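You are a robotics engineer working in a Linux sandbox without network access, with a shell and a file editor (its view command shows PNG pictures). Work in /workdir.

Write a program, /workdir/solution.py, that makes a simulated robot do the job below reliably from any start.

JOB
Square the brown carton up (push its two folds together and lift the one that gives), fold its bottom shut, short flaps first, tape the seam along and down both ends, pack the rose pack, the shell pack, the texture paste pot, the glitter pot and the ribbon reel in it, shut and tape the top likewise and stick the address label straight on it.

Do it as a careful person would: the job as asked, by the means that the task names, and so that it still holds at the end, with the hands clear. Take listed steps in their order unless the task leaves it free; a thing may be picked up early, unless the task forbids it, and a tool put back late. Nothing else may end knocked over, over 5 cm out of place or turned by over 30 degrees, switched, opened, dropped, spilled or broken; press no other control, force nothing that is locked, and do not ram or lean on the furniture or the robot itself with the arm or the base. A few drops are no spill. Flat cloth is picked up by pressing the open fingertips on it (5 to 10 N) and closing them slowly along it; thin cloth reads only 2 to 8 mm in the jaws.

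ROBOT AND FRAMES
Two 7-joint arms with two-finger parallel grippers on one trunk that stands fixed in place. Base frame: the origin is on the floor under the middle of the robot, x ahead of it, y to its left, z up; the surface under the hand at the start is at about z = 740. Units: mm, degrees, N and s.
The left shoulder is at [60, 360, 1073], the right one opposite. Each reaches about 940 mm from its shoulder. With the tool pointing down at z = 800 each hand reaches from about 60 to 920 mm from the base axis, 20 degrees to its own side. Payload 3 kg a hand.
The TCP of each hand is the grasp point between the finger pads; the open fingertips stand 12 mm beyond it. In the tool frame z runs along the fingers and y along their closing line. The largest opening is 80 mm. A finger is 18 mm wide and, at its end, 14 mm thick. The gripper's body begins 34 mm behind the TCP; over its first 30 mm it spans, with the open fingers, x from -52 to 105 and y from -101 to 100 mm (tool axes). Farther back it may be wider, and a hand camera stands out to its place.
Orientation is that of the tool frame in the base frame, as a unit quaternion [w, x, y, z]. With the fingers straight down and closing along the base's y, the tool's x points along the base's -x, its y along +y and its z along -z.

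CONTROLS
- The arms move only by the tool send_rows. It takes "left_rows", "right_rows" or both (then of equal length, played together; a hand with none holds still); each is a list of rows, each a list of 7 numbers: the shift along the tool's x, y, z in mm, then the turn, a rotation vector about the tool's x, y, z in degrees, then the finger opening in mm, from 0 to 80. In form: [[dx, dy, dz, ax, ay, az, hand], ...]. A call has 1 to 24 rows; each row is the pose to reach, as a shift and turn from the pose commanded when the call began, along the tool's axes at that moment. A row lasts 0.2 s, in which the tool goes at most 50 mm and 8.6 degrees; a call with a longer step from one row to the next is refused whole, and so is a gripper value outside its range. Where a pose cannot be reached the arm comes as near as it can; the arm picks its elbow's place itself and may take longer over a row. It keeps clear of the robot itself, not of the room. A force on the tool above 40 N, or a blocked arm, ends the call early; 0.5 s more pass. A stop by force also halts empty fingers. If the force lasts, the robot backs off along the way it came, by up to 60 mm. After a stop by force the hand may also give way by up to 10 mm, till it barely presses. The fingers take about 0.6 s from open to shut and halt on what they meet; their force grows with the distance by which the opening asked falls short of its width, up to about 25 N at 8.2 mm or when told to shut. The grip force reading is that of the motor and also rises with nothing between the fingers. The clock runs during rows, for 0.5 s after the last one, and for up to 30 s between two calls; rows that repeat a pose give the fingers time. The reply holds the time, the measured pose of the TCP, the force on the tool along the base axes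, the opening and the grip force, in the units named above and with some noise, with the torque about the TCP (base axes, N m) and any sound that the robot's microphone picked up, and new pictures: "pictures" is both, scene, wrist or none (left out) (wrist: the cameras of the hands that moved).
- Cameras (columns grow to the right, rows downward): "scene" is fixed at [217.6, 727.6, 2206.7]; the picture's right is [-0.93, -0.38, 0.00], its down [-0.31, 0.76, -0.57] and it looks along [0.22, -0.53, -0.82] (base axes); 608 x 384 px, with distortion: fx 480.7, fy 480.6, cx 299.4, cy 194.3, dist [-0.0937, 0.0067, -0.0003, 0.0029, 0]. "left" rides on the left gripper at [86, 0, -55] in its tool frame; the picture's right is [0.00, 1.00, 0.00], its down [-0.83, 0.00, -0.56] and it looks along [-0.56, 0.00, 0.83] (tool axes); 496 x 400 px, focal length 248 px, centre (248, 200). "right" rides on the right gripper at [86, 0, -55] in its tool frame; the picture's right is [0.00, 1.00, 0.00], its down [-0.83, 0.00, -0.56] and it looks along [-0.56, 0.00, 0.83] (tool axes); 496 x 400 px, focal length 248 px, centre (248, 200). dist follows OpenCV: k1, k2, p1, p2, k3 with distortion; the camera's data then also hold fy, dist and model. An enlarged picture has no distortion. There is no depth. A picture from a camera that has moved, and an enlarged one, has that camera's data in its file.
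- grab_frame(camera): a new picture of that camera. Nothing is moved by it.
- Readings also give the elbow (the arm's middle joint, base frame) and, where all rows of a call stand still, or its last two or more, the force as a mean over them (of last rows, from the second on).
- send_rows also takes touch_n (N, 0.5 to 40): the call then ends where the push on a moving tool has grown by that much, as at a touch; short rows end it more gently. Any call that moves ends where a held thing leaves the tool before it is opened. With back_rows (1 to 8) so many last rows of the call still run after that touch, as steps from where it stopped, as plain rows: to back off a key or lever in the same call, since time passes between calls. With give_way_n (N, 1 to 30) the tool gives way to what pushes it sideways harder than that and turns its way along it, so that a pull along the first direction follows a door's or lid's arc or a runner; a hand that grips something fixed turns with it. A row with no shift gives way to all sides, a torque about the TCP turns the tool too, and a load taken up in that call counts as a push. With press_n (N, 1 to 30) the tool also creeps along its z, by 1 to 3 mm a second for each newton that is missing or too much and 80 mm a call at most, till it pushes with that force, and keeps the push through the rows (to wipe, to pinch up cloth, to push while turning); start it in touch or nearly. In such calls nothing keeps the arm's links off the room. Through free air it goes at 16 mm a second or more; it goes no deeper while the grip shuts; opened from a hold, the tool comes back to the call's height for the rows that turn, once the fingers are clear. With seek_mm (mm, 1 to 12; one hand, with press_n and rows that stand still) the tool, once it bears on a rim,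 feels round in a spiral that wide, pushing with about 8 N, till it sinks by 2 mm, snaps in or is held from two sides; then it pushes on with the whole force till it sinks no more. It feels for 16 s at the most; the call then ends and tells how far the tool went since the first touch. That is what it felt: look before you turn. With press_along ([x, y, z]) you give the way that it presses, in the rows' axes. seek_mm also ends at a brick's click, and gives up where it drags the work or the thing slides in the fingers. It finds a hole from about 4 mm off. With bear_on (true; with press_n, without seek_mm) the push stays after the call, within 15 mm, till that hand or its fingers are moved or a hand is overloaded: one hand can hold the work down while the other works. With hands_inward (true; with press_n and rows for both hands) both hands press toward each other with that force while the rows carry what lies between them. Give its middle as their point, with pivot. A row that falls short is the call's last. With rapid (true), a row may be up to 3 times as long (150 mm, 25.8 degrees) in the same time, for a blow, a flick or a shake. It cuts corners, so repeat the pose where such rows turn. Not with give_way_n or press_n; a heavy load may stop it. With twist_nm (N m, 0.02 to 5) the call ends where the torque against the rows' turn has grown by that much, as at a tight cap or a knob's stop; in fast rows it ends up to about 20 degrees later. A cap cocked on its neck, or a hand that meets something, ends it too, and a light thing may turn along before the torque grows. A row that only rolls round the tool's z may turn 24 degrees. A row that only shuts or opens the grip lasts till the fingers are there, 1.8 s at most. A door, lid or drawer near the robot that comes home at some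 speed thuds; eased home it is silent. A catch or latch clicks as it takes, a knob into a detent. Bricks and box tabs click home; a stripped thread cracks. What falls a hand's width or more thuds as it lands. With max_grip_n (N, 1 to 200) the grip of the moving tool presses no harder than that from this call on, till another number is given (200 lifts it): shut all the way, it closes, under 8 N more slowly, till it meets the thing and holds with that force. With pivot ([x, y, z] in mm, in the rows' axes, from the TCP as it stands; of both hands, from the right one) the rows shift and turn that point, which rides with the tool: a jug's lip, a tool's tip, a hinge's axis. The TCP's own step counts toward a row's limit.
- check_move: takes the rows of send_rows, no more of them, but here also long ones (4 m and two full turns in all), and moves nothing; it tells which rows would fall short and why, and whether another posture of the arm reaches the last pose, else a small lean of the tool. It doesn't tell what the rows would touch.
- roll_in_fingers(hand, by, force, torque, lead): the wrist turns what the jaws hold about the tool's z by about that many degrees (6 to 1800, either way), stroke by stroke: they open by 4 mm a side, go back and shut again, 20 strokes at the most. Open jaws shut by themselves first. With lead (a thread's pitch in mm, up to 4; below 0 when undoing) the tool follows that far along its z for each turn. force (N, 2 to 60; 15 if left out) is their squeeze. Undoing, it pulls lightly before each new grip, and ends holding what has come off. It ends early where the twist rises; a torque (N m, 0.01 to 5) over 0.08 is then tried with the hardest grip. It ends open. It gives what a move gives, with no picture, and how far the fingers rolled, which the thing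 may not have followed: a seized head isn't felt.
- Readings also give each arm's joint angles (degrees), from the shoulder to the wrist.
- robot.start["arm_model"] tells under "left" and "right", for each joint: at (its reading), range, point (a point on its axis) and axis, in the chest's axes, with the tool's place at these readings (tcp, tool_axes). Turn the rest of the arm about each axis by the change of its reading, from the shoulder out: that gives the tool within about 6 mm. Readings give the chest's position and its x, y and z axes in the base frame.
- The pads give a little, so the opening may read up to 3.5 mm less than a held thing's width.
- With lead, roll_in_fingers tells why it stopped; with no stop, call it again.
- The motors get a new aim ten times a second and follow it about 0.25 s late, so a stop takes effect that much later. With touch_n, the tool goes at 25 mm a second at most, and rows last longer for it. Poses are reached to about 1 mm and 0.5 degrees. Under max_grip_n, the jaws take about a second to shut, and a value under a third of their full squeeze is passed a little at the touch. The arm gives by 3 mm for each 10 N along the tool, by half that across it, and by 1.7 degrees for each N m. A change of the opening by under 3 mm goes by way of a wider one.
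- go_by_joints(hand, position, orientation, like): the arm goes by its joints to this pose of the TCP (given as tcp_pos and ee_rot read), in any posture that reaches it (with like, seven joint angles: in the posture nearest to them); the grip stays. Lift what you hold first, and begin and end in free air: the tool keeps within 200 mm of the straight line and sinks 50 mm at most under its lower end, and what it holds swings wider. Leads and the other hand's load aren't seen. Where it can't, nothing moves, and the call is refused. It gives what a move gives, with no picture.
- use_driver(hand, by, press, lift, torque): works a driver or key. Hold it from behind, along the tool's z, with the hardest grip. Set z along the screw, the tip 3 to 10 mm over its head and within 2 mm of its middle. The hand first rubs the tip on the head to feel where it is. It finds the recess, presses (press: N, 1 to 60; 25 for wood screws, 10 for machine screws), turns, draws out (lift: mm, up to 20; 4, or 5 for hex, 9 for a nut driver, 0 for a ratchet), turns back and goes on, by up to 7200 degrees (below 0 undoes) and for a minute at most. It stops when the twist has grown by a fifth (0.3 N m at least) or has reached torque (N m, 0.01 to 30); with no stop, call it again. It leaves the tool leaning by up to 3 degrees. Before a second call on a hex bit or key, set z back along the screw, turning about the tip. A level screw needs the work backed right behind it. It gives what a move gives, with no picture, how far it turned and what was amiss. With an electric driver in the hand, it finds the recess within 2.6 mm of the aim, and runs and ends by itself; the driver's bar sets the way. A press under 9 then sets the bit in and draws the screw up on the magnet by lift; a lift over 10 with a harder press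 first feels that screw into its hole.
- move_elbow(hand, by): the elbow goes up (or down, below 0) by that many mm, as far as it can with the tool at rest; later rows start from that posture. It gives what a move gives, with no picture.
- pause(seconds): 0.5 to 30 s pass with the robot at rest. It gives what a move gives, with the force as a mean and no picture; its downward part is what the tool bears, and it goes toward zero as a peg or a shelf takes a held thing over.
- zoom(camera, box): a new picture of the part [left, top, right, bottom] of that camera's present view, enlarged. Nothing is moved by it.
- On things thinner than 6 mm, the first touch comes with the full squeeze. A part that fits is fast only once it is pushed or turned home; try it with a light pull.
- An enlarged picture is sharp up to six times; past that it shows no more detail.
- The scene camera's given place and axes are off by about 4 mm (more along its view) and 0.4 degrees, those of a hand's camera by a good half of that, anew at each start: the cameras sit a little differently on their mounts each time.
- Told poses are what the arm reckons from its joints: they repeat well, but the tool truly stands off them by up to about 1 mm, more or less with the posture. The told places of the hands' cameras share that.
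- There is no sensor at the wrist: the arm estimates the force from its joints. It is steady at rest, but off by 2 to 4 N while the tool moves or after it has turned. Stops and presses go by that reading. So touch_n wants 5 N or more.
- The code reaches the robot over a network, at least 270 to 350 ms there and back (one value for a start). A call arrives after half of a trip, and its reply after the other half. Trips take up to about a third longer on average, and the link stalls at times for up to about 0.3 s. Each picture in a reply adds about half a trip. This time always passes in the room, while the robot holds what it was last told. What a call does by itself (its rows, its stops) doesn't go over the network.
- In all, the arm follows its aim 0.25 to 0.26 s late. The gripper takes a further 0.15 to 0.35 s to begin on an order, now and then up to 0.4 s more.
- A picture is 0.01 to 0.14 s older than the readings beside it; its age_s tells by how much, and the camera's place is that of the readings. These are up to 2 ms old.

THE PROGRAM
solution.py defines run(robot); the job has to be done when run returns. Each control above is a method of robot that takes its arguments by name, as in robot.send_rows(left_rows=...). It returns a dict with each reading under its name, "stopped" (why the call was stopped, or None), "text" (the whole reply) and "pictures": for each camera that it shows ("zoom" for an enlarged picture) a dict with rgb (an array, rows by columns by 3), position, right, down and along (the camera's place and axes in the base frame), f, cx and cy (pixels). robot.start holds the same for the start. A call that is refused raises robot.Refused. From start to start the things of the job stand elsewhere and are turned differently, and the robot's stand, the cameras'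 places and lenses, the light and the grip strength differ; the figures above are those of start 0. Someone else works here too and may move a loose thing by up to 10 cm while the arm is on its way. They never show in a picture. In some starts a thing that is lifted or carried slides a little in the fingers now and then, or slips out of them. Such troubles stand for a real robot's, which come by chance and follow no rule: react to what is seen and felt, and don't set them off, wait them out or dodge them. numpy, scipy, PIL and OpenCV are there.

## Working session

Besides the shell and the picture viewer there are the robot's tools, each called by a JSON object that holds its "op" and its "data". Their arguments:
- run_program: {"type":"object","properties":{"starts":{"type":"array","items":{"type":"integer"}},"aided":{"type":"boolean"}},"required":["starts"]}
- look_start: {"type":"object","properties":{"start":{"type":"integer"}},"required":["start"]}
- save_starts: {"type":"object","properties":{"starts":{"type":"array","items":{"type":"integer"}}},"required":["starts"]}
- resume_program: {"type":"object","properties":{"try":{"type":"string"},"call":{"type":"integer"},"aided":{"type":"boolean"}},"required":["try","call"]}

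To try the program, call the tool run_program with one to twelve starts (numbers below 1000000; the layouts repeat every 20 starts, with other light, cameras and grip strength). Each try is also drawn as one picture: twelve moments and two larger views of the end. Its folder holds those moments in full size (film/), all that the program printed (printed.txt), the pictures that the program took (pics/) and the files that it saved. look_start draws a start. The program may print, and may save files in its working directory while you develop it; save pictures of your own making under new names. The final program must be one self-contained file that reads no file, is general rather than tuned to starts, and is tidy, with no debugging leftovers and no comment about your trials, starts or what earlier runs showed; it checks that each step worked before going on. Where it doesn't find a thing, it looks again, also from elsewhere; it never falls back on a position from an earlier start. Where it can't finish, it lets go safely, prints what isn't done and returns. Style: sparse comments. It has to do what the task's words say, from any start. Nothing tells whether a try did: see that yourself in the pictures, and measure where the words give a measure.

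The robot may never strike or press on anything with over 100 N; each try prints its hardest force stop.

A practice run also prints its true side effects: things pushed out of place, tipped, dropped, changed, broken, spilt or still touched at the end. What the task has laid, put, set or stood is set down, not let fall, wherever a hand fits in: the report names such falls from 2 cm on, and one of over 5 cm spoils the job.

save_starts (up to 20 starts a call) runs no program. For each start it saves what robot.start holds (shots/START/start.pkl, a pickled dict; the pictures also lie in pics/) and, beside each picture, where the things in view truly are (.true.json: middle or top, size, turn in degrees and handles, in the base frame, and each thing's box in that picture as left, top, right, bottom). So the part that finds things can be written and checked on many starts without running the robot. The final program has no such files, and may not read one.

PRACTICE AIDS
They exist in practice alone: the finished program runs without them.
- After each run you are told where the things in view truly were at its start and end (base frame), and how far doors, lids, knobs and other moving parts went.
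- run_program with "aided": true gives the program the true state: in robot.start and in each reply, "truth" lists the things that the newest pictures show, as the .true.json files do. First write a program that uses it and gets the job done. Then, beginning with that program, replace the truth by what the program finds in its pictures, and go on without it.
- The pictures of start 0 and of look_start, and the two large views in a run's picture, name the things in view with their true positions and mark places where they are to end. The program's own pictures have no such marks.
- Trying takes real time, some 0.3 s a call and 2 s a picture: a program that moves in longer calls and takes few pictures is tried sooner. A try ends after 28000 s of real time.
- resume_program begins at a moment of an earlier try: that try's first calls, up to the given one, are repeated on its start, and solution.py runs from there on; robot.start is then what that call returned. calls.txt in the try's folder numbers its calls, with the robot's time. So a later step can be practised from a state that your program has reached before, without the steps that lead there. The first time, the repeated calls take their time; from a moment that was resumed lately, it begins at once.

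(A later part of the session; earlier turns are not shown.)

```bash
cd /workdir; sed -n 1,420p src/job.py
```

```text
FLAP, CARD = 71.0, 3.5
HALF_LONG, HALF_WIDE = 101.75, 71.75
LONG_HINGE, SHORT_HINGE = 50.7, 46.7
ON_FLAPS, ON_BOTTOM = LONG_HINGE + FLAP, LONG_HINGE + CARD / 2
FLAT = field(-172, 172, -121, 121)
TABLE_TOP = Place((0, 0), 0, TABLE), (2000, 2000), 0
GUN_HIGH = vec(560, -420, 1100), turn(Z, 10) @ DOWN
SIDE = {'left': 1, 'right': -1}
OTHER = {'left': 'right', 'right': 'left'}
LABEL, LABEL_HEIGHT = 'address label', 75
GENTLE, FIRM = 19, 200

# Where the fingertips go along the carton, the hand's lean there, the thing's slant, and the grip's depth and offset.
BERTHS = {'rose pack': (-56, 10, 32, 10, 30), 'shell pack': (52, 7, 42, 10, 27), 'texture paste pot': (55, 10, 0, 12, 0),
          'glitter pot': (-56, 10, 0, 12, 0), 'ribbon reel': (-4, -7, 0, 10, 0)}


def touch(point, side, tilt, opening=0):
    """The fingertips' lowest edge at point, the camera toward side and the hand leaning that way."""
    t = np.radians(tilt)
    R = tool(-Z * np.cos(t) - side * np.sin(t), side)
    return point - R @ vec(9 * np.sign(tilt), 0, 12), R, opening


def nip(sheet, a, z, pitch, opening=None):
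    """The fingertips above and below a level sheet, pointing along it, down by pitch and a little to the left."""
    R = tool(sheet.a * cos(pitch) - Z * sin(pitch), sheet.b) @ turn(Y, 9)
    return sheet.at(a, 0, z) - 12 * R[:, 2], R, opening


def handle(gun, a, z, opening=None, tilt=0, by=0):
    """The fingers astride the gun's handle, with the camera toward its end unless the hand is turned by so much."""
    return gun.at(a, -27, 29 + z), touch(Z, heading(gun.deg + 180 + by), tilt)[1], opening


def flipping(gun, home, by):
    """Poses that swing an upturned gun through under its handle's end while the hand turns about."""
    return ([handle(gun, -150, z, None, 26) for z in (290, 6, 290)]
            + [handle(home, -30, 290, None, tilt, by * t) for t, tilt in ((0, 26), (0.5, -15), (1, -56))]
            + [handle(home, a, z, None, tilt, by) for a, z, tilt in ((-20, 230, -56), (-100, 165, -54), (-145, 90, -48), (-160, 2, -40))])


def tipping(gun, home, side):
    """Poses that take a gun on its edge by the roll and lean it over toward its plate."""
    p, R, _ = handle(home.place(0, -60 * side), -8, 60, None, 30)
    edge, rolls = home.at(0, -27 - 35 * side), [turn(home.a, -side * deg) for deg in (0, 24, 48)]
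    return ([handle(gun, -8, z, None, 30) for z in (290, 59, 90)] + [(p + 30 * Z, R)]
            + [(edge + roll @ (p - edge), roll @ R) for roll in rolls])


def clamp(h, axle, deg, half):
    """The open fingertips against a side of the carton, half its width from axle, and turned by deg about it."""
    inward = -SIDE[h] * axle.b
    R = turn(axle.b, deg) @ tool(inward * cos(27) - Z * sin(27), Z)
    return axle.mid - inward * half - R @ vec(9, 0, 12), R, 50


def sin(deg):
    return np.sin(np.radians(deg))


def cos(deg):
    return np.cos(np.radians(deg))


def hand_points(p, R, opening):
    """Points on the outside of a hand in that pose."""
    blocks = (((-9, 9), opening / 2 + 14, (12,)), ((-11, 11), opening / 2 + 26, (-7,)), ((-52,), 22, (-44, -79)),
              ((73, 105), 25, (-41,)), ((-45, 0, 45), 35, (-110, -160, -220)),
              *(((-19, -10, 0, 10, 19), y, (-34, -50, -70, -105)) for y in range(21, 102, 10)))
    wrist_knob = [(x, y, -142) for x in (-20, 20) for y in (-60, -80, -100)]
    return p + np.array([(x, s * y, z) for xs, y, zs in blocks for x in xs for z in zs for s in (-1, 1)] + wrist_knob) @ R.T


def clearance(points, blocks):
    """The least distance of the points from upright blocks (top face, half sides, rounding)."""
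    least = np.inf
    for top, half, rounding in blocks:
        d = points - top.mid
        out = np.abs(d @ np.c_[top.a, top.b]) - half
        aside = np.linalg.norm(np.maximum(out, 0), axis=1) + np.minimum(out.max(axis=1), 0) - rounding
        least = min(least, np.maximum(aside, d[:, 2]).min())
    return least


class Packer(Arms):
    def __init__(self, robot):
        super().__init__(robot)
        self.lens = {h: np.zeros(3) for h in HANDS}
        self.wood = {h: None for h in HANDS}
        self.things, self.packed, self.gun_home = {}, [], None

    def picture(self, h):
        return self.robot.grab_frame(camera=h)['pictures'][h]

    def shot(self, h):
        return Shot(self.picture(h), self.width(h), self.lens[h], self.wood[h])

    def rise(self, h, z):
        p = self.pos(h)
        if p[2] < z - 5:
            with suppress(Short):
                self.move(h, vec(p[0], p[1], z))

    def park(self, h, clear_of=0):
        p = vec(410, max(360, clear_of + 290) if h == 'left' else -520, 1120)
        if np.linalg.norm(self.pos(h) - p) > 20:
            self.rise(h, 1060)
            self.ready(h, [(p, DOWN)])

    def peer(self, h, eye):
        """A shot straight down from eye, or aslant from nearer by where the arm is too short."""
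        for lean, back in ((24, 0), (14, 55), (4, 115), (-6, 185)):
            R = turn(Y, lean) @ DOWN
            p = eye - back * X - R @ LENS
            if self.chain[h].follow([(p, R)])[1] > 8:
                break
        self.rise(h, min(p[2], 1060))
        self.grip[h] = 80
        self.ready(h, [(p, R)])
        if self.width(h) < 78:
            self.move(h, grip=80)
        return self.shot(h)

    def search(self, what, find, y):
        for x, aside in ((580, 0), (470, -90), (680, -90), (680, 70), (470, 70)):
            found = find(self.peer('right', vec(x, y + aside, 1220)))
            if found:
                return found
        raise Stuck('the %s is not to be seen' % what)

    def survey(self):
        pics = {h: [self.robot.start['pictures'][h]] for h in HANDS}
        self.path({'left': [(vec(420, 130, 1230), DOWN, 80)], 'right': [(vec(290, -330, 1230), DOWN, 80)]})
        pics['right'].append(self.picture('right'))
        self.move('right', vec(420, -400, 1230))
        shots = []
        for h in HANDS:
            pics[h].append(self.picture(h))
            offset = lens_offset(pics[h])
            self.lens[h] = self.lens[h] if offset is None else offset
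            shots.append(Shot(pics[h][-1], 80, self.lens[h]))
            self.wood[h] = shots[-1].wood
        self.box = find_flat(shots[1]) or self.search('flat carton', find_flat, -280)
        self.gun = find_gun(shots[1]) or self.search('tape gun', find_gun, -540)
        self.bench = Bench(shots, find_front(Shot(pics['right'][1], 80, self.lens['right'])), self.box)
        self.note_things(shots[0])
        self.station = self.choose_station()

    def choose_station(self):
        spots = self.bench.spots(112, 540)
        room = self.bench.clear(spots, 13, field(-105, 140, -75, 75) + field(-101, 101, -175, 175))
        hand = np.vstack([hand_points(*clamp('left', Place((x, 0), deg, TABLE + z), tip, 88))
                          for x, deg, z, tip in ((0, 0, 118, 50), (-24, 0, 103, -58), (0, 12, 76, 32))])
        blocks = self.blocks()
        room = np.minimum(room, [2.5 * clearance(hand + vec(*spot, 0), blocks) for spot in spots])
        mid = spots[np.argmax(np.minimum(room, 25) - 0.1 * np.linalg.norm((spots - (552, -190)) * (1.5, 1), axis=1))]
        return Place(mid, np.interp(mid[0], (550, 620), (13, 9)), TABLE)

    def see_flat(self):
        self.park('left')
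        for dx, height, within in ((0, 400, 130), (-80, 480, 300), (60, 480, 300)):
            flat = find_flat(self.peer('right', self.box.at(z=height) + dx * X), self.box.mid, within)
            if flat:
                self.box = flat
                return flat
        raise Stuck('the flat carton is not to be seen')

    def see_box(self, sides, ends=None, size=(206, 152, 14)):
        """Finds the carton from above; sides and ends are the heights of its outline."""
        for height, within in ((240, 110), (240, 110), (330, 200), (240, 110), (240, 110)):
            self.view = self.peer('right', self.box.at(z=sides + height))
            box = find_box(self.view, self.box, within, size, sides, ends or (sides, sides))
            last, self.box = self.box, box or self.box
            if last.near(box, 35):
                return box
        raise Stuck('the carton does not look as it should')

    def choose_bed(self):
        """Where both hands fit beside the flat carton's folds, with its bottom flaps toward the robot."""
        need = FLAT + field(-292, -172, -24, 24) + field(-250, -172, -105, 105) + field(172, 245, -20, 20)
        spots, best = self.bench.spots(82, 450), (-np.inf,)
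        for deg in range(-100, -79, 5):
            worth = (np.minimum(self.bench.clear(spots, deg, need), 28) - 0.4 * abs(deg + 90)
                     - 0.06 * np.linalg.norm(spots - (530, -290), axis=1))
            best = max(best, (worth.max(), deg, np.argmax(worth)))
        return Place(spots[best[2]], best[1], TABLE)

    def slide_flat(self):
        goal, spots = self.choose_bed(), self.bench.spots(82, 450)
        for _ in range(7):
            flat = self.see_flat()
            by = wrap(goal.deg - flat.deg)
            if abs(by) < 4 and np.linalg.norm(goal.mid - flat.mid) < 12:
                return
            by, parts = np.clip(by + 3 * np.sign(by), -110, 110), np.linspace(0.2, 1, 5)
            room = np.min([self.bench.clear(mids, deg, FLAT) for t in parts for mids, deg in (
                (flat.mid[:2] + (spots - flat.mid[:2]) * t, flat.deg + 0.1 * by * t), (spots, flat.deg + by * (0.1 + 0.8 * t)),
                (spots + (goal.mid[:2] - spots) * t, flat.deg + by * (0.9 + 0.1 * t)))], axis=0)
            via = spots[np.argmax(np.minimum(room, 25) - 0.03 * np.linalg.norm(spots - (flat.mid + goal.mid)[:2] / 2, axis=1))]

            def on(mid, part, z):
                return touch(Place(mid, flat.deg + by * part, TABLE).at(15, 0, z), heading(180 + by * (part - 0.5)), 0, 80)

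            self.ready('right', [on(flat.mid, 0, 90), on(flat.mid, 0, 8), on(via, 0.5, 8), on(goal.mid, 1, 8)])
            self.move('right', *on(flat.mid, 0, 20))
            self.move('right', *on(flat.mid, 0, -2), touch_n=7)
            z = self.pos('right')[2] - TABLE - 12 - 2
            self.path({'right': [on(flat.mid, 0, z), on(via, 0.1, z), on(via, 0.9, z), on(goal.mid, 1, z)]}, speed=80, spin=25)
            self.move('right', *on(goal.mid, 1, 60))
        raise Stuck('the flat carton does not slide into place')

    def pry(self, flat, first):
        """Pushes the folds together, lifts the right one and bends the carton so far over that it springs back square."""
        def stop(tilt, z, back=0):
            return touch(flat.at(-177 - back - 18 * cos(tilt), 0, z), -flat.a, tilt, 24)

        def swing(deg):
            return 140 * (flat.a * cos(deg) + Z * sin(deg))

        def hook(deg, a, z=0):
            opening = np.interp(deg, (48, 77), (70, 40))
            return flat.at(20 + a, 0, 7.7 + z) + swing(deg) - R @ vec(0, np.sign(R[:, 1] @ flat.a) * opening / 2, 12), R, opening

        R = tool(-Z * cos(12) - flat.a * sin(12), -flat.b)
        degs = [first] + [deg for deg in (4, 12, 28, 45, 62, 77) if deg > first]
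        squeezes, tilts = np.interp(degs, (4, 12, 25, 45, 77), (20.5, 18.5, 11.5, 5.5, 3)), np.interp(degs, (28, 72), (2, 26))
        tilt = 2 + 0.45 * first
        self.ready('right', [hook(first, 22, 100), hook(first, 22), hook(130, 0)])
        self.ready('left', [stop(tilt, 110 + first), stop(tilt, 0), stop(26, 0)])
        self.path({'left': [stop(tilt, 60), stop(tilt, 10)], 'right': [hook(first, 22, 50), hook(first, 22)]}, speed=100)
        self.move('left', *stop(tilt, -6), touch_n=7, speed=12)
        floor = self.pos('left')[2] - stop(tilt, 0)[0][2] + 0.6
        self.move('left', *stop(tilt, floor))
        for deg, squeeze, tilt in zip(degs, squeezes, tilts):
            self.path({'right': [hook(deg, -squeeze)], 'left': [stop(tilt, floor + max(deg - 45, 0) / 7)]}, speed=25, hold=1)
            if deg == 0 and self.force('right') @ flat.a < 10:
                raise Missed
        if not self.move('right', self.aim['right'][0] - swing(77) / 7, touch_n=12, speed=12):
            raise Missed
        hub = self.pos('right') - swing(77)
        self.move('right', hub + swing(78) * 0.945, hold=1)
        self.path({'left': [stop(26, 80, 5), stop(26, 140, 110)]}, speed=120)
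        self.path({'right': [(hub + swing(deg) * np.interp(deg, (92, 134), (0.945, 0.975)),) for deg in range(88, 138, 7)]},
                  speed=35, hold=8)
        self.path({'right': [(hub + swing(deg) + Z * 2,) for deg in (130, 120, 110, 100, 90)]}, speed=60)

    def see_sleeve(self):
        self.park('left')
        for height in (390, 390, 480, 390, 390):
            opened, flat = find_sleeve(self.peer('right', self.box.at(-70, 0, height)), self.box)
            last, self.box = self.box, flat or self.box
            if last.near(flat, 35):
                return opened
        raise Stuck('the carton does not look as it should')

    def square(self):
        bed, opened = self.box, 0
        for _ in range(5):
            with suppress(Stuck):
                self.pry(self.box, max(opened - 13, 0))
            self.move('right', self.aim['right'][0] + 25 * self.box.a + 60 * Z, speed=60)
            opened = self.see_sleeve()
            if opened == 90:
                self.box = self.box.place(-70)
                return
            if opened < 10 and not bed.near(self.box, 30):
                self.slide_flat()
        raise Stuck('the carton does not square up')

    def tip_over(self, start, end, half, first, lift):
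        """Clamps the carton between both hands at start and sets it down at end, a quarter turn away from the robot."""
        def pose(h, t, z, deg, gap):
            return clamp(h, Place(start.mid + (end.mid - start.mid) * t, start.deg + (end.deg - start.deg) * t, z), deg, half + gap)

        def both(*ways, **opts):
            return self.path({h: [pose(h, *w) for w in ways] for h in HANDS}, **opts)

        def course(h, deg):
            ways = [(0, 1070, 0, 70), (0, low, deg, 15), *[(t, TABLE + lift, deg + 90 * t, 0) for t in (0, 1)], (1, down, deg + 90, 15)]
            return [pose(h, *w) for w in ways]

        def ease(deg):
            room = min(clearance(hand_points(*w), self.blocks() + [TABLE_TOP]) for w in course('left', deg))
            return min(self.chain['left'].follow(course('left', deg))[1], 10) + 0.3 * min(room, 10)

        low, down = start.mid[2], end.mid[2]
        first = max((first + d for d in (0, -3, 3, -6, 6, -10, -15)), key=ease)
        last = first + 90
        for h in HANDS[::-1]:
            self.ready(h, course(h, first))
        both((0, low + 50, first, 35), (0, low, first, 15), speed=150)
        both((0, low, first, -3.5), speed=25, hold=2)
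        try:
            both(*[(t, TABLE + lift, first + 90 * t, -3.5) for t in np.linspace(0, 1, 7)], (1, down + 10, last, -3.5),
                 speed=100, spin=25)
        except Stuck:
            both((0, TABLE + lift, first, -3.5), (0, low, first, -3.5), (0, low, first, 35), speed=60, spin=25)
            raise
        both((1, down, last, -3.5), speed=25, hold=1)
        both((1, down, last, 15), (1, down + 60, last / 2, 45), (1, 1060, 0, 70), speed=150)
        self.park('left')

    def stand_up(self):
        box = self.box
        self.box = Place((max(box.mid[0], self.bench.front + 95), box.mid[1]), box.deg, TABLE)
        self.tip_over(box.place(-4, -20, 98.5, 90), self.box.place(0, 25, ON_FLAPS + 20, 90), 103.5, -30, 190)
        self.carry(2 * ON_FLAPS)

    def carry(self, height):
        """Takes the open carton to the station by a long flap."""
        goal = self.station
        for _ in range(4):
            box = self.see_box(height, (height - 4,) * 2)
            by = wrap(goal.deg - box.deg - 25, 180) + 25
            if abs(by) < 5 and np.linalg.norm(box.mid - goal.mid) < 14:
                self.box = Place(box.mid, goal.deg - by, TABLE)
                self.box.skew = box.skew
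                return

            def pinch(t, z, opening=None):
                now = Place(box.mid + (goal.mid - box.mid) * t, goal.deg - by * (1 - t), TABLE)
                return now.at(0, -HALF_WIDE, height - 15 + z), tool(-Z, -now.a), opening

            self.ready('right', [pinch(0, 70), pinch(0, 0), pinch(0.5, 0), pinch(1, 0)])
            self.move('right', *pinch(0, 0, 60), speed=100)
            self.move('right', grip=0, hold=2)
            if self.width('right') > 1:
                self.path({'right': [pinch(t, 30) for t in np.linspace(0, 1, 5)] + [pinch(1, 0)]}, speed=100)
            self.move('right', grip=40, hold=2)
            self.box = goal
        raise Stuck('the carton does not stay in its place')

    def fold(self, level):
        """Folds the upper flaps of the carton, whose middle is at level, and leaves the left hand pressing them shut."""
        rim = level + ON_FLAPS
        for end in (1, -1):
            box = self.box
            hinge = heading(box.deg + 90 + box.skew)
            inward = -end * np.cross(hinge, Z)

            def edge(deg, z):
                return touch(box.at(end * HALF_LONG, 0, level + SHORT_HINGE + FLAP * cos(deg) + 1.75 * sin(deg) + z)
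                             - 35 * hinge + inward * (FLAP * sin(deg) - 5), -hinge, 0)

            self.grip['right'] = 0
            self.ready('right', [edge(0, 45), edge(90, 0)])
            self.move('right', *edge(0, 8), hold=2)
            self.move('right', *edge(0, -4.5), speed=25, hold=1)
            arc = (8, -4.5), (16, -4), (30, -2), (45, -1.5), (60, -1), (75, -1), (90, -1), (108, -1)
            self.path({'right': [edge(*w) for w in arc]}, speed=50, hold=1)
            self.path({'right': [edge(80, 3), edge(60, 3), edge(45, 3), edge(45, 70)]}, speed=150)
            self.see_box(rim, (rim - 4 if end > 0 else level + SHORT_HINGE, level + SHORT_HINGE))
        box = self.box

        def pin(z):
            return touch(box.at(0, 34, level + SHORT_HINGE + 1.75 + z), box.b, 15, 80)

        def push(h, deg, gap=0):
            return self.outside(h, level, deg, gap)

        self.ready('right', [(push('right', 0, 60)[0] + 130 * Z, push('right', 0)[1]), push('right', 0), push('right', 90)])
        self.move('right', *push('right', 0, 50))
        self.ready('left', [pin(115), pin(0), push('left', 0, 30), push('left', 85), self.press(level, -72, 0, 0, 40)])
        self.move('left', *pin(50))
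        self.move('left', *pin(-10), speed=60, hold=1)
        self.path({'right': [push('right', deg) for deg in range(-24, 90, 12)]}, speed=50, hold=1)
        self.path({'left': [pin(90), (pin(90)[0] + 110 * box.b, push('left', 0)[1], 0), push('left', 0, 50), push('left', -22)]})
        self.path({'left': [push('left', deg) for deg in range(-11, 90, 11)]}, speed=50, hold=1)
        self.path({'left': [push('left', 60, 3), push('left', 40, 5), self.press(level, -30, 40, 75, 70, 80),
                            self.press(level, -72, 12, 65, 40, 80)]}, speed=120)
        self.path({'left': [self.press(level, -72, 6, 30, 40, 80), self.press(level, -72, 0, 0, 40)]}, speed=50)
        self.bear('left', 18)
        self.move('right', *push('right', 80, 120))
        self.see_box(level + ON_BOTTOM, size=(201, 145, 2))

    def press(self, level, a, b, z, bearing, opening=60):
        """The left hand on the shut flaps, leaning toward the robot (bearing 0) or the left (90)."""
        return touch(self.box.at(a, b, level + ON_BOTTOM + z), heading(self.box.deg + 180 - bearing), 40, opening)

    def put_back(self, h):
        if h in self.taken_at:
            p, R = self.taken_at[h]
            self.rise(h, 1040)
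            self.ready(h, [(vec(p[0], p[1], 1060), R), (p, R)])
            self.move(h, p + 25 * Z, speed=150)
            self.move(h, p - 5 * Z, touch_n=7, speed=15)
            del self.taken_at[h]
            self.move(h, grip=min(self.width(h) + 25, 80), hold=2)
            self.move(h, p + 250 * Z)

    def right_gun(self):
        """Lays a gun that has tumbled over in its place again, the right way up."""
        gun, home = self.gun, self.gun_home or self.gun
        ways = [tipping(gun, home, SIDE[gun.fallen])] if gun.fallen in SIDE else [flipping(gun, home, by) for by in (-180, 180)]
        way = max(ways, key=lambda poses: self.chain['right'].follow(poses)[1])
        self.ready('right', way)
        self.move('right', way[1][0] + 50 * Z)
        if not self.move('right', *way[1], touch_n=12):
            self.move('right', grip=0, hold=4, max_grip_n=FIRM)
            self.taken_at['right'] = way[1][:2]
            self.path({'right': way[2:]}, speed=100, hold=1)
            del self.taken_at['right']
            self.move('right', grip=80, hold=2)
            self.move('right', way[-1][0] - 70 * way[-1][1][:, 2], speed=50)
            self.gun = home

    def take_gun(self):
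        """Takes the gun by its handle with a finger against the roll, which keeps it from turning in the grip."""
        for _ in range(10):
            self.rise('right', 1060)
            self.grip['right'] = 80
            self.ready('right', [handle(self.gun, -73, z) for z in (290, 0)], sway=12)
            self.move('right', *handle(self.gun, -73, 150))
            gun = self.gun = find_gun(self.shot('right')) or self.search('tape gun', find_gun, -540)
            if np.linalg.norm(self.pos('right') - handle(gun, -73, 150)[0]) > 20:
                continue
            if gun.fallen:
                self.right_gun()
```

```bash
cd /workdir; sed -n 421,800p src/job.py; cat src/main.py
```

```text
                continue
            self.move('right', *handle(gun, -73, 55, 56))
            if self.move('right', *handle(gun, -73, 0), touch_n=12):
                continue
            self.move('right', *handle(gun, -68, 0, 24.5), speed=20, hold=3)
            self.move('right', *handle(gun, -55, 0), speed=15, hold=1)
            self.move('right', grip=0, hold=2, max_grip_n=FIRM)
            if 18 < self.width('right') < 26:
                self.gun_home = self.gun_home or gun
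                self.taken_at['right'] = handle(self.gun_home, -61, 0)[:2]
                self.path({'right': [handle(gun, -55, z) for z in (3, 9, 18, 30, 48, 300)]}, speed=120)
                return
            self.move('right', grip=56, hold=2)
        raise Stuck('the tape gun could not be taken up')

    def tape(self, level):
        for again in range(3):
            if again:
                self.ready('left', [self.press(level, *w) for w in ((-72, 0, 120, 40), (-72, 0, 0, 40), (0, 58, 0, 90))])
                self.path({'left': [self.press(level, -72, 0, z, 40) for z in (20, 0)]}, speed=80)
                self.bear('left', 18)
            self.use_gun(level)
            self.see_box(level + ON_BOTTOM, size=(201, 145, 2))
            if all(self.see_tape(level, end) for end in (-1, 1)):
                return
            self.park('right')
        raise Stuck('the tape does not stick')

    def see_tape(self, level, end):
        R = touch(Z, end * self.box.a, -10)[1]
        self.ready('right', [(self.box.at(end * 250, 0, 300 + 0.6 * level) - R @ LENS, R)])
        return is_taped(self.shot('right'), self.box.place(z=level + ON_BOTTOM), end)

    def use_gun(self, level):
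        rolled = False
        for _ in range(4):
            with suppress(Slipped):
                self.take_gun()
                if not rolled:
                    away = self.roll_tape(level)
                    rolled = True
                    self.move('left', *self.press(level, 0, 100, 130, 90))
                    self.park('left')
                    self.path({'right': away})
                return self.put_back('right')
        raise Stuck('the tape gun keeps slipping')

    def roll_tape(self, level):
        """Rolls the tape up the far end, along the seam and down the near end, cuts it, and tells the way back."""
        box, droop, out = self.box, 0, 0

        def roller(a, z, lean, b=0):
            head, back = box.a * sin(lean) - Z * cos(lean), box.a * cos(lean) + Z * sin(lean)
            R = tool(box.b * cos(droop) + head * sin(droop), -head)
            return box.at(a, b, level + z) - 166 * head + 32.5 * back - out * box.b, R, 0

        def roll(*ways, speed=50):
            self.path({'right': [roller(*w) for w in ways]}, speed=speed, spin=20, hold=2)
            return self.heard('rip')

        self.path({'right': [GUN_HIGH, roller(125, 255 - level, 30, -100), roller(135, 110, 0, -20)]}, hold=2)
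        self.aim['right'] = self.pose('right')
        # At both ends the way lies inside the wall: the gun gives in the grip, and that sets the push.
        depth, steep = (np.interp(self.last['right_grip_force'], (20, 30), span) for span in ((19, 9), (70, 62)))
        for _ in range(4):
            seen = gun_in_hand(self.shot('right'), *self.pose('right'))
            if not seen or seen[0] > 5:
                # The side of the carton pushes a drooped head straight.
                droop = 0
                roll((60, 110, 0, -175), (60, 25, 0, -175), speed=200)
                roll((60, 25, 0, -101))
                roll((60, 25, 0, -130), (60, 110, 0, -130), (135, 110, 0), speed=120)
                continue
            droop, out = seen
            roll((135, 80, 0), (128, -2, 0), speed=120)
            if roll((115 - depth, -2, 0), (115 - 1.4 * depth, 46, 0), speed=35):
                break
            roll((135, 46, 0), (135, 110, 0), speed=120)
            depth += 5
        else:
            raise Stuck('the tape does not take hold')
        roll((112, 56, 6), (110, 78, 22), (90, 78, 30))
        if not self.move('right', *roller(90, 52, 30), touch_n=7, speed=15):
            raise Stuck('the roller does not meet the flaps')
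        self.aim['right'] = self.pose('right')
        top = self.pos('right')[2] - roller(90, 0, 30)[0][2]
        roll((90, top - 3, 30), (50, top - 4, 30))
        self.path({'left': [self.press(level, *w) for w in ((-72, 0, 25, 40), (-50, 55, 25, 65), (0, 58, 25, 90), (0, 58, 8, 90))]}, speed=100)
        self.bear('left', 18)
        roll((50, top - 5, 30), (-99, top - 8, 45), (-106, top - 3, 48), (-116, top - 2, 58), (-123, top - 16, steep))
        roll((-123, top - 18, steep), (-111, top - 18, steep), (-105, top - 58, steep), speed=25)
        roll((-114, top - 58, 42), (-145, top - 52, 42), (-145, 130, 30), speed=100)
        return [roller(125, 255 - level, 30, -100), GUN_HIGH]

    def turn_over(self):
        box, goal = self.see_box(ON_FLAPS + ON_BOTTOM, size=(201, 145, 2)), self.station
        halfway = goal.place(deg=-12)
        self.tip_over(box.place(-15, 0, ON_FLAPS), halfway.place(z=118.5), 73.5, -30, 185)
        self.box = halfway.place(-33)
        box = self.see_box(207, size=(170, 145, 3))
        self.tip_over(box.place(9, 0, 103.5), goal.place(z=ON_BOTTOM + 24), 73.5, -60, 145)
        self.box = goal
        self.see_box(ON_BOTTOM + ON_FLAPS, (ON_BOTTOM + ON_FLAPS - 4,) * 2)

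    def outside(self, h, level, deg, gap=0):
        """The shut fingers on the outside of a long flap that leans inward by deg."""
        side = SIDE[h] * self.box.b
        up, out = Z * cos(deg) - side * sin(deg), Z * sin(deg) + side * cos(deg)
        R = tool(-Z - side, side)
        point = self.box.at(z=level + LONG_HINGE) + side * HALF_WIDE + up * (55 - max(deg, 0) / 9)
        return point + out * (1.75 + gap + 9 * abs(R[:, 0] @ out)) - 12 * R[:, 2], R, 0

    def spread(self):
        """Bends both long top flaps outward, to let a hand down to the rim."""
        def inside(h, deg, z=0):
            side = SIDE[h] * self.box.b
            return touch(self.box.at(z=ON_BOTTOM + LONG_HINGE + 55 * cos(deg) + 1.75 * sin(deg) + z)
                         + side * (HALF_WIDE + 55 * sin(deg) - 1.75 * cos(deg)), side, 20)

        for h in HANDS[::-1]:
            self.grip[h] = 0
            self.ready(h, [inside(h, 20, 90), inside(h, -14), inside(h, 100)])
        self.path({h: [inside(h, -14, 40), inside(h, -14)] for h in HANDS}, speed=100)
        self.path({h: [inside(h, deg) for deg in (0, 15, 30, 45, 60, 75, 90, 100)] for h in HANDS}, speed=60, hold=1)
        self.path({h: [inside(h, deg, z) for deg, z in ((75, 2), (50, 2), (45, 130))] for h in HANDS}, speed=120)
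        self.see_spread()

    def note_things(self, shot, wanted=None):
        """Notes where the label and the goods outside the carton are, and tells which ones the shot shows."""
        found = {name: find_good(shot, name, vec(*shot.eye[:2], TABLE + 6 + GOODS[name][3]), 420, self.box)
                 for name in GOODS if name not in self.packed}
        if wanted in found:
            found[wanted] = found[wanted] or find_fallen(shot, wanted, self.box)
        found[LABEL] = find_label(shot, vec(*shot.eye[:2], TABLE + LABEL_HEIGHT), 520)
        found = {name: top for name, top in found.items() if top and top.mid[1] < 520 and in_sight(shot, top.mid, self.box)}
        self.things.update(found)
        return found

    def hunt(self, name):
        near = [top.mid for other, top in self.things.items() if other == name or name not in self.things]
        eyes = [vec(self.bench.front + x, y, 1170) for y in (100, 330, -200, -480) for x in (230, 80)]
        for eye in ([np.mean(near, axis=0) + vec(-20, 0, 300)] if near else []) + eyes:
            h = 'left' if eye[1] > -110 else 'right'
            self.park(OTHER[h])
            if name in self.note_things(self.peer(h, eye), name):
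                return self.things[name]
        return None

    def find(self, name):
        """Looks for a thing, and again from straight above where it has moved."""
        for _ in range(3):
            was, top = self.things.get(name), self.hunt(name)
            if not top:
                raise Stuck('the %s is not to be seen' % name)
            if top.near(was, 25):
                break
        return top

    def berth(self, name, z=0, inward=0):
        a, lean = BERTHS[name][:2]
        R = touch(Z, -np.sign(a) * self.box.a, lean)[1]
        passing = np.interp(z, (27, 36), (0, 10))  # the hand's body has to pass a short flap's edge
        a -= np.sign(a * lean) * max(inward, passing)
        return self.box.at(a, 0, ON_BOTTOM * 2 - 46 * cos(lean) + 19 * abs(sin(lean)) + z) - 12 * R[:, 2], R

    def blocks(self, but=None):
        """The goods and the label's feeder as obstacles."""
        blocks = []
        for name, place in self.things.items():
            if name == LABEL:
                blocks += [(place, (35, 20), 10), (place.place(38), (60, 60), 1)]
            elif name != but:
                a, b = np.array(GOODS[name][1:3]) / 2
                blocks.append((place, (0, 0), a) if a == b else (place, (a - 5, b - 5), 5))
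        return blocks

    def grips(self, name):
        """The ways to grip a thing: the side, lean and sway of the hand, the depth, offset and width, and a cost."""
        (_, length, width, height), (_, lean, hang, depth, offset) = GOODS[name], BERTHS[name]
        if self.things[name].fallen == 'end':
            return [(deg, tilt, 0, 13, 0, width, -tilt / 2) for tilt in (40, 30, 20, 10) for deg in (90, 270)]
        if self.things[name].fallen:
            return [(deg, tilt, 0, 14 if hang else width / 2 + 4, 0, across, -tilt / 10) for tilt in (10, -20, -32, -45)
                    for deg, across in ((0, height), (180, height), (90, length), (270, length)) if across < 60]
        if hang:
            slants = np.linspace((hang, depth, offset), (lean, depth - 2, offset - 16), 4)
            return [(deg, lean - tilt, sway, deep, off, width, abs(sway) - tilt / 2 + (off - best) / 3) for deg in (0, 180)
                    for tilt, deep, best in slants for off in {best, offset} for sway in (0, -4, 4, -8, 8)]
        return [(deg, tilt, 0, depth, 0, width, (lean - tilt) / 2) for deg in range(0, 360, 15) for tilt in (lean, -25)]

    def plan_pick(self, name, leeway):
        """The hand, the poses and the width for taking a thing so that it hangs as wanted in the carton."""
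        top, options = self.things[name], []
        near_hands = ('left',) if top.mid[1] > 200 else HANDS
        blocks = self.blocks(name) + [(self.box.place(z=150), (92, 120), 10), (self.box.place(z=172), (95, 65), 10), TABLE_TOP]
        for deg, tilt, sway, depth, offset, width, cost in self.grips(name):
            side = heading(top.deg + deg)
            R = turn(side, sway) @ touch(Z, side, tilt)[1]
            p = top.mid - depth * Z - offset * side - 12 * R[:, 2]
            room = clearance(hand_points(p, R, width + 14), blocks)
            cost -= 4 * min(room, leeway) + 0.1 * min(room, 20)
            options += [(cost, near_hands, 12, p, R, width), (cost + 3, HANDS, 8, p, R, width)]
        for _, hands, margin, p, R, width in sorted(options, key=lambda o: o[0]):
            for tip in (-15, 10):
                look = touch(Z, heading(azimuth(R[:, 0])), tip)[1]
                poses = [(top.mid + z * Z - 35 * look[:, 0], look) for z in (230, 95)]
                if clearance(hand_points(*poses[1], 80), blocks) < 5:
                    poses[1] = poses[1][0] + 65 * Z, look
                poses += [(p, R), (p + 230 * Z, R), self.berth(name, 190), self.berth(name)]
                spare, h = max((self.chain[h].follow(poses)[1], h) for h in hands)
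                if spare > margin:
                    return h, poses, width
        raise Stuck('the %s is out of reach' % name)

    def feel(self, h, name, R):
        """Looks at a thing from close by, touches its top, and tells how far that is from where it was thought to be."""
        top = self.things[name]
        now = find_good(self.shot(h), name, top.mid, 120, self.box)
        if not top.near(now, 14):
            raise Missed
        on_top = now.mid - R @ vec(-9 * np.sign(R[2, 0]), 0, 12)
        self.path({h: [(on_top + 50 * Z, R, 0), (on_top + 6 * Z,)]}, speed=100, hold=1)
        if not self.move(h, on_top - 12 * Z, touch_n=6, speed=10):
            raise Missed
        lower = min(self.pos(h)[2] - on_top[2], 0)
        self.move(h, on_top + 15 * Z, speed=100)
        return now.mid - top.mid + lower * Z

    def take(self, name, leeway):
        """Takes a thing up and tells with which hand."""
        top = self.find(name)
        h, poses, width = self.plan_pick(name, leeway)
        p, R = poses[2]
        self.park(OTHER[h], p[1])
        self.grip[h] = 80
        self.ready(h, poses)
        if top.fallen:
            before, opening = p - 70 * R[:, 2], width + 22
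        else:
            self.move(h, *poses[1])
            p = p + self.feel(h, name, R)
            before, opening = p + 26 * Z, width + 14
        self.move(h, before, R, opening, speed=100, hold=3)
        if not self.move(h, p, touch_n=10):
            self.move(h, grip=0, hold=2, max_grip_n=GENTLE)
            if abs(self.width(h) + 1.5 - width) < 5 or top.fallen and self.width(h) > 20:
                self.taken_at[h] = p, R
                self.path({h: [(before,), (vec(*before[:2], p[2] + 230),)]}, speed=150)
                return h
            self.move(h, grip=opening, hold=2)
        self.move(h, before)
        raise Missed

    def lay_down(self, h, name):
        """A pack that meets the floor early hangs too steeply: it is stood farther in and tipped over its lower edge."""
        z = self.pos(h)[2] - self.berth(name)[0][2]
        if z > 7:
            inward, self.grip[h] = min(2 * z, 40), 0
            arc = (z + 5, 0), (z + 5, inward), (z, inward), (z - 5, inward / 2), (z - 16, 0)
            with suppress(Bumped):
                self.path({h: [self.berth(name, *w) for w in arc]}, speed=20, hold=1)

    def stow(self, h, name):
        self.move(h, *self.berth(name, 190), speed=150)
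        self.move(h, *self.berth(name, 45), speed=100)
        width = self.width(h)
        down = [self.berth(name, z) for z in (36, 27, -8, -8)]
        if self.path({h: down + [(None, None, width + 9)]}, hold=3, touch_n=13 if name.endswith('pot') else 26):
            if name.endswith('pack'):
                self.lay_down(h, name)
            self.move(h, grip=width + 9, hold=3)
        del self.taken_at[h]
        self.move(h, *self.berth(name, 190), max_grip_n=FIRM)
        return width > 20

    def see_spread(self):
        self.park('left')
        self.see_box(148, (170, 170), (206, 256, 8))

    def pack(self, name):
        for tries in range(7):
            try:
                stowed = self.stow(self.take(name, 7 + 2 * tries), name)
            except Missed:
                continue
            except (Slipped, Bumped, Short):
                stowed = False
                self.clear_hands()
            self.see_spread()
            inside = lies_in(self.view, self.box, name)
            if stowed and inside or (stowed or inside) and not self.hunt(name):
                self.packed.append(name)
                del self.things[name]
                return
        raise Stuck('the %s could not be packed' % name)

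    def raise_flaps(self):
        self.see_spread()
        for h in HANDS[::-1]:
            self.grip[h] = 0
            p, R, _ = self.outside(h, ON_BOTTOM, -52, 25)
            aside = p + SIDE[h] * self.box.b * 25
            self.ready(h, [(aside + 150 * Z, R), (p, R), self.outside(h, ON_BOTTOM, 48)])
            self.path({h: [(aside + 20 * Z,), (p,)]}, speed=120)
        self.path({h: [self.outside(h, ON_BOTTOM, deg) for deg in np.linspace(-52, 14, 7)] for h in HANDS}, speed=50, hold=1)
        self.path({h: [self.outside(h, ON_BOTTOM, -10, 40)] for h in HANDS}, speed=100)
        self.park('left')
        self.see_box(ON_BOTTOM + ON_FLAPS, (ON_BOTTOM + ON_FLAPS - 4,) * 2)

    def peel(self, goal):
        for _ in range(5):
            sheet = self.find(LABEL)
            self.park('right')
            self.ready('left', [nip(sheet, -70, 200, 35), nip(sheet, -70, 0, 35), nip(sheet, -12, 140, 35),
                                nip(goal, 0, 110, 50), nip(goal, -24, 11, 50)])
            self.move('left', *nip(sheet, -70, 70, 35))
            if not sheet.near(find_label(self.shot('left'), sheet.mid, 130), 10):
                continue
            self.move('left', *nip(sheet, -70, 0, 35, 36), speed=100)
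            self.move('left', *nip(sheet, -30, 0, 35), speed=40)
            self.path({'left': [nip(sheet, -28, 7, 35, 20), nip(sheet, -28, 8, 35, 5)]}, speed=20, hold=3)
            self.move('left', grip=0, hold=5, give_way_n=4)
            self.path({'left': [nip(sheet, a, z, 35) for a, z in ((-27, 14), (-24, 24), (-19, 36), (-13, 52))]}, speed=25)
            self.move('left', *nip(sheet, -12, 140, 35), speed=150)
            if not sheet.near(find_label(self.shot('left'), sheet.mid, 130), 10):
                self.taken_at['left'] = nip(sheet, -30, 10, 35)[:2]
                return
        raise Stuck('the label does not come off its feeder')

    def label(self):
        def dab(a, z, b=0, bearing=-45, tilt=35):
            return touch(goal.at(a, b, z), heading(goal.deg + bearing), tilt)

        goal = self.box.place(-3, 33, 2 * ON_BOTTOM)
        self.peel(goal)
        self.grip['right'] = 0
        self.ready('right', [dab(80, 200, -220, -45, 0), dab(75, 50, -55), dab(30, 0), dab(-30, 0, 0, -90, 0)])
        self.path({'left': [nip(goal, 2, 110, 50), nip(goal, 2, 70, 50)]}, speed=150)
        self.move('right', *dab(75, 50, -55), speed=150)
        del self.taken_at['left']
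        self.path({'left': [nip(goal, a, z, 50) for a, z in ((2, 59), (-8, 50), (-17, 35), (-22.5, 21), (-24.5, 12.5))]},
                  speed=25, hold=1)
        self.path({'right': [dab(60, 25), dab(28, 8)]}, speed=80)
        self.move('right', *dab(28, -3), speed=15, hold=2)
        self.move('left', *nip(goal, -21, 16, 50, 10), hold=3)
        self.move('left', *nip(goal, -55, 28, 50), speed=20)
        self.path({'left': [nip(goal, -70, 60, 50), nip(goal.place(0, 260), -70, 150, 50)]})
        self.park('left')
        for a, b in ((0, 14), (-30, 14), (-30, -14), (0, -14), (30, -14), (30, 14)):
            self.path({'right': [(self.aim['right'][0] + 14 * Z,), dab(a, 6, b, -90, 0)]}, speed=80, hold=1)
            self.move('right', *dab(a, -3, b, -90, 0), speed=12, hold=2)
        self.see_box(2 * ON_BOTTOM, size=(201, 145, 2))
        sheet = find_label(self.view, goal.mid, 130)
        if not goal.near(sheet, 30) or abs(wrap(sheet.deg - self.box.deg, 180)) > 5:
            raise Stuck('the label does not lie straight on the carton')

    def clear_hands(self):
        for h in HANDS * 2:
            with suppress(Stuck, self.robot.Refused):
                self.put_back(h)
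                if not self.grip[h]:
                    self.move(h, grip=min(self.width(h) + 20, 80), hold=2)
                self.park(h)

    def steps(self):
        return [('finding the carton and the tape gun', self.survey),
                ('laying the carton ready', self.slide_flat),
                ('squaring it up', self.square),
                ('standing it up', self.stand_up),
                ('folding the bottom', self.fold, ON_FLAPS),
                ('taping the bottom', self.tape, ON_FLAPS),
                ('turning it over', self.turn_over),
                ('opening the top', self.spread),
                *[('packing the ' + name, self.pack, name) for name in GOODS],
                ('raising the top flaps', self.raise_flaps),
                ('folding the top', self.fold, ON_BOTTOM),
                ('taping the top', self.tape, ON_BOTTOM),
                ('sticking the label on', self.label)]

def run(robot):
    packer = Packer(robot)
    steps = packer.steps()
    for k, (_, step, *args) in enumerate(steps):
        try:
            step(*args)
        except Exception as why:
            print('Stopped: %s. Not done: %s.' % (why, ', '.join(name for name, *_ in steps[k:])))
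            break
    packer.clear_hands()
```

```bash
cd /workdir; cat src/core.py; cat src/kin.py; cat offv.py; cat w/drop.py; ls runs/094_start345 | head -50
```

```text
"""Squares, folds, tapes, packs, seals and labels a carton with two arms."""
import re
from contextlib import suppress

import cv2
import numpy as np
from scipy.ndimage import gaussian_filter1d
from scipy.spatial.transform import Rotation as Rot
from scipy.stats import siegelslopes

X, Y, Z = np.eye(3)
HANDS = ('left', 'right')
GIVE = 0.55  # mm a newton by which a pressing hand stays short of its aim


def vec(*a):
    return np.array(a, float)


def unit(v):
    v = np.asarray(v, float)
    return v / np.linalg.norm(v)


def turn(axis, deg):
    return Rot.from_rotvec(unit(axis) * np.radians(deg)).as_matrix()


def rotvec(R):
    return np.degrees(Rot.from_matrix(R).as_rotvec())


def tool(z, x):
    """Tool axes with the fingers along z and the camera's side toward x."""
    z = unit(z)
    x = unit(np.asarray(x, float) - z * np.dot(x, z))
    return np.column_stack([x, np.cross(z, x), z])


def quat(R):
    q = Rot.from_matrix(R).as_quat()
    return [float(q[3]), float(q[0]), float(q[1]), float(q[2])]


DOWN = tool(-Z, -X)


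class Stuck(Exception):
    """A step cannot be finished."""


class Short(Stuck):
    """An arm has not quite reached its pose."""


class Bumped(Stuck):
    """An arm was stopped by something in its way."""


class Missed(Stuck):
    """A thing was not where it had been seen."""


class Slipped(Stuck):
    """A held thing has left the fingers."""


class Arms:
    """Moves of the two hands, given in the base frame."""

    def __init__(self, robot):
        self.robot = robot
        self.last = robot.start
        self.aim = {h: self.pose(h) for h in HANDS}
        self.chain = {h: Chain(robot.start, h) for h in HANDS}
        self.grip = {h: 80.0 if self.width(h) > 78 else self.width(h) for h in HANDS}
        self.taken_at = {}

    def pose(self, h):
        w, x, y, z = self.last[h + '_ee_rot']
        return np.array(self.last[h + '_tcp_pos'], float), Rot.from_quat([x, y, z, w]).as_matrix()

    def pos(self, h):
        return self.pose(h)[0]

    def force(self, h):
        return np.array(self.last.get(h + '_mean force', self.last[h + '_force']), float)

    def width(self, h):
        return float(self.last[h + '_grip_width'])

    def joints(self, h):
        return np.array(self.last[h + '_joint angles'], float)

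    def heard(self, sound):
        return bool(re.search('heard.*' + sound, self.last['text']))

    def check_hold(self):
        if self.taken_at and 'left the tool' in (self.last['stopped'] or ''):
            self.taken_at.clear()
            raise Slipped('a thing slipped out of the fingers')

    def play(self, tracks, jolts=0, **opts):
        """Plays one (position, axes, opening) a row, going on after so many force stops. Tells whether a touch ended it."""
        for a in range(0, len(next(iter(tracks.values()))), 24):
            rows = {}
            for h, track in tracks.items():
                p0, R0 = self.aim[h]
                rows[h + '_rows'] = [[*map(float, R0.T @ (p - p0)), *map(float, rotvec(R0.T @ R)), float(g)]
                                     for p, R, g in track[a:a + 24]]
            self.last = self.robot.send_rows(**rows, **opts)
            why, short = self.last['stopped'] or '', 'out of reach' in self.last['text']
            for h, track in tracks.items():
                p, R, self.grip[h] = track[a:a + 24][-1]
                self.aim[h] = self.pose(h) if why or short else (p, R)
            self.check_hold()
            if 'as was asked' in why:
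                return True
            if 'left the tool' in why or 'limit' in why and jolts > 0:
                done = a + int(re.search(r'row (\d+)', why).group(1)) - 1
                return self.play(self.rows({h: track[done:] for h, track in tracks.items()}, 25, 20), jolts - 1, **opts)
            if why or short:
                raise Bumped(why) if why else Short('a pose is out of reach')
        return False

    def rows(self, ways, speed, spin):
        now = {h: (*self.aim[h], self.grip[h]) for h in ways}
        tracks = {h: [] for h in ways}
        for k in range(len(next(iter(ways.values())))):
            nxt = {}
            for h, way in ways.items():
                w = tuple(way[k]) + (None,) * (3 - len(way[k]))
                nxt[h] = tuple(a if b is None else np.asarray(b, float) for a, b in zip(now[h], w))
            n = 1
            for h in ways:
                n = max(n, int(np.ceil(np.linalg.norm(nxt[h][0] - now[h][0]) / (0.2 * speed) - 1e-6)),
                        int(np.ceil(np.linalg.norm(rotvec(now[h][1].T @ nxt[h][1])) / (0.2 * spin) - 1e-6)))
            for h in ways:
                (p0, R0, _), (p1, R1, g) = now[h], nxt[h]
                r = Rot.from_matrix(R0.T @ R1).as_rotvec()
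                tracks[h] += [(p0 + (p1 - p0) * i / n, R0 @ Rot.from_rotvec(r * i / n).as_matrix(), float(g))
                              for i in range(1, n + 1)]
            now = nxt
        return tracks

    def path(self, ways, speed=200.0, spin=40.0, hold=0, **opts):
        """ways: hand -> waypoints (position, axes, opening; None keeps it), passed at the same moments."""
        tracks = {h: track + track[-1:] * hold for h, track in self.rows(ways, speed, spin).items()}
        return self.play(tracks, 2 if speed <= 60 else 0, **opts)

    def move(self, h, p=None, R=None, grip=None, **opts):
        return self.path({h: [(p, R, grip)]}, **opts)

    def bear(self, h, newtons):
        """Presses straight down, and keeps that push while the other hand works."""
        p, R = self.aim[h]
        self.move(h, hold=7, press_n=newtons, press_along=[*map(float, -R[2])], bear_on=True)
        self.aim[h] = vec(p[0], p[1], self.pos(h)[2] - GIVE * newtons), R

    def jump(self, h, p, R, like):
        try:
            self.last = self.robot.go_by_joints(hand=h, position=[*map(float, p)], orientation=quat(R), like=[*map(float, like)])
        except self.robot.Refused as why:
            raise Short(str(why)) from None
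        self.aim[h] = self.pose(h)
        self.check_hold()
        if self.last['stopped']:
            raise Bumped(self.last['stopped'])

    def ready(self, h, poses, sway=65):
        """Goes to the first of these poses, in free air, in a posture that serves for all, the elbow within sway of its best."""
        q, best = self.chain[h].follow(poses)
        _, spare = self.chain[h].follow([self.pose(h)] + list(poses), self.joints(h)[None])
        high = min(self.pos(h)[2], poses[0][0][2]) > TABLE + 260
        if spare < np.clip(best - 2, 0, 20 if high else 10) or high and abs(self.joints(h)[2]) > abs(q[2]) + sway:
            with suppress(Short):
                return self.jump(h, *poses[0][:2], q)
        try:
            self.move(h, *poses[0][:2], speed=240, hold=2)
        except Short:
            if not high:
                raise
            self.jump(h, *poses[0][:2], q)
        self.aim[h] = self.pose(h)


class Chain:
    """Kinematics of one arm in the base frame, for many postures at once."""

    def __init__(self, start, hand):
        m = start['arm_model'][hand]
        C, c = np.array(start['chest axes'], float).T, np.array(start['chest position'], float)
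        self.at = np.array(m['at'], float)
        self.lo, self.hi = np.array(m['range'], float).T
        self.points = np.array(m['point'], float) @ C.T + c
        self.axes = np.array([unit(C @ np.array(a)) for a in m['axis']])
        self.skews = np.array([np.cross(np.eye(3), a) for a in self.axes])
        self.tcp = C @ np.array(m['tcp'], float) + c
        self.R = Rot.from_matrix(C @ np.array(m['tool_axes'], float).T).as_matrix()
        self.seeds = np.array([[15 - s, 25, s, 115, w, 55, r]
                               for s in (-50, 0, 50) for w in (-80, 0, 80) for r in (-150, -45, 60)], float)

    def forward(self, q):
        a = np.radians(q - self.at)[:, :, None, None]
        turns = np.eye(3) + np.sin(a) * self.skews + (1 - np.cos(a)) * (self.skews @ self.skews)
        R, t = np.tile(np.eye(3), (len(q), 1, 1)), 0.0
        points, axes = np.zeros((2, len(q), 7, 3))
        for i in range(7):
            points[:, i], axes[:, i] = R @ self.points[i] + t, R @ self.axes[i]
            R = R @ turns[:, i]
            t = points[:, i] - R @ self.points[i]
        return R @ self.tcp + t, R @ self.R, points, axes

    def inverse(self, p, R, q, rounds):
        """The postures reached from q, and how many degrees each has to spare (below 0: not reached)."""
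        mid, half = (self.lo + self.hi) / 2, (self.hi - self.lo) / 2
        for k in range(rounds + 1):
            p1, R1, points, axes = self.forward(q)
            err = np.c_[(p - p1) / 300, Rot.from_matrix(R @ R1.transpose(0, 2, 1)).as_rotvec()]
            size = np.linalg.norm(err, axis=1)
            if k == rounds:
                break
            Jt = np.concatenate([np.cross(axes, p1[:, None] - points) / 300, axes], axis=2)
            J = Jt.transpose(0, 2, 1)
            Ji = Jt @ np.linalg.inv(J @ Jt + 2e-3 * np.eye(6))
            dq = Ji @ (err * np.minimum(1, 0.6 / (size[:, None] + 1e-9)))[..., None]
            if k < rounds - 3:
                strain = ((q - mid) / half) ** 5 + q * vec(0, 0, 0.002, 0, 0, 0, 0)
                dq -= 0.4 * (np.eye(7) - Ji @ J) @ strain[..., None]
            q = np.clip(q + np.degrees(np.clip(dq[..., 0], -0.6, 0.6)), self.lo, self.hi)
        spare = np.minimum(np.minimum(q - self.lo, self.hi - q).min(axis=1), (q[:, 3] - 28) / 2)
        return q, np.where(size < 0.006, spare, -1 - 100 * size)

    def follow(self, poses, seeds=None):
        """The best first posture for passing through poses, and the least it has to spare on the way."""
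        first, spare = self.inverse(*poses[0][:2], self.seeds if seeds is None else seeds, 25)
        q = first
        for (p0, R0, *_), (p1, R1, *_) in zip(poses, poses[1:]):
            r = Rot.from_matrix(R0.T @ R1).as_rotvec()
            n = int(max(np.linalg.norm(p1 - p0) / 80, np.linalg.norm(r) / 0.3)) + 1
            for i in range(1, n + 1):
                q, s = self.inverse(p0 + (p1 - p0) * i / n, R0 @ Rot.from_rotvec(r * i / n).as_matrix(), q, 7)
                spare = np.minimum(spare, s)
        k = np.argmax(np.minimum(spare, 25) - 0.05 * np.abs(first[:, 2]))
        return first[k], spare[k]
from tools import *
from lay import layout
import time
for f in ('core','kin','see'): exec(open('src/%s.py'%f).read())
np.set_printoptions(precision=1,suppress=True,linewidth=200)
def offs(s):
    st=pickle.load(open('shots/%d/start.pkl'%s,'rb'))
    return [lens_offset([st['pictures'][h],load('sv/%s_%d.pkl'%(k,s))]) for h,k in zip(HANDS,('a0','a1'))]
def shots(s,w=1):
    o=offs(s); return [Shot(load('sv/%s_%d.pkl'%(k,s)),80,w*(o[i] if o[i] is not None else 0*X)) for k,i in (('a0',0),('a1',1),('b0',0))]
def u8(a,lo,hi): return np.uint8(np.clip((np.nan_to_num(a)-lo)/(hi-lo),0,1)*255)
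def sheet(ims,c,name='w/a.png'):
    ims=list(ims); ims+=[ims[0]*0]*(-len(ims)%c)
    Image.fromarray(np.vstack([np.hstack(ims[i:i+c]) for i in range(0,len(ims),c)])).save(name)
def pshot(f):
    p=load('runs/%s.pkl'%f); return Shot(p,p['opening'],p['lens'],p['wood']),p
class Drop(Spy):
    dropped=set()
    def stow(self,h,name):
        if name in self.dropped: return super().stow(h,name)
        self.dropped.add(name)
        rng=np.random.default_rng(int(self.last['time']*10))
        tr=self.rows({h:[self.berth(name,190)]},150,40)[h]; k=int(rng.uniform(0,1)*len(tr)); print('  DROP',name,k,len(tr))
        self.taken_at.clear()
        self.play({h:tr[:k]+[(p,R,self.width(h)+8) for p,R,_ in (tr+tr[-1:]*3)[k:k+3]]}); raise Slipped
    def plan_pick(self,name,leeway):
        r=super().plan_pick(name,leeway); t=self.things[name]; print('  PICK',name,t.mid,t.fallen,'%.1f'%t.fit,r[0],r[2],r[1][2][1][:,2].round(2).tolist()); return r
def run(robot):
    A=Drop(robot)
    if not steps(A,'survey','spread'): return
    ok=[steps(A,n,n) or A.clear_hands() for n in 'rose shell paste glitter reel'.split()]
    if steps(A,'lift','tape2'): A.clear_hands()
calls.txt
f0left.pkl
f0left.png
f0right.pkl
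f0right.png
f0scene.pkl
f0scene.png
film
film.png
log.txt
p01.pkl
p02.pkl
p03.pkl
p04.pkl
p05.pkl
p06.pkl
p07.pkl
p08.pkl
p09.pkl
p10.pkl
p100.pkl
p101.pkl
p102.pkl
p103.pkl
p104.pkl
p105.pkl
p106.pkl
p107.pkl
p108.pkl
p109.pkl
p11.pkl
p110.pkl
p111.pkl
p112.pkl
p113.pkl
p114.pkl
p115.pkl
p116.pkl
p117.pkl
p118.pkl
p119.pkl
p12.pkl
p120.pkl
p121.pkl
p122.pkl
p123.pkl
p124.pkl
p13.pkl
p14.pkl
p15.pkl
```

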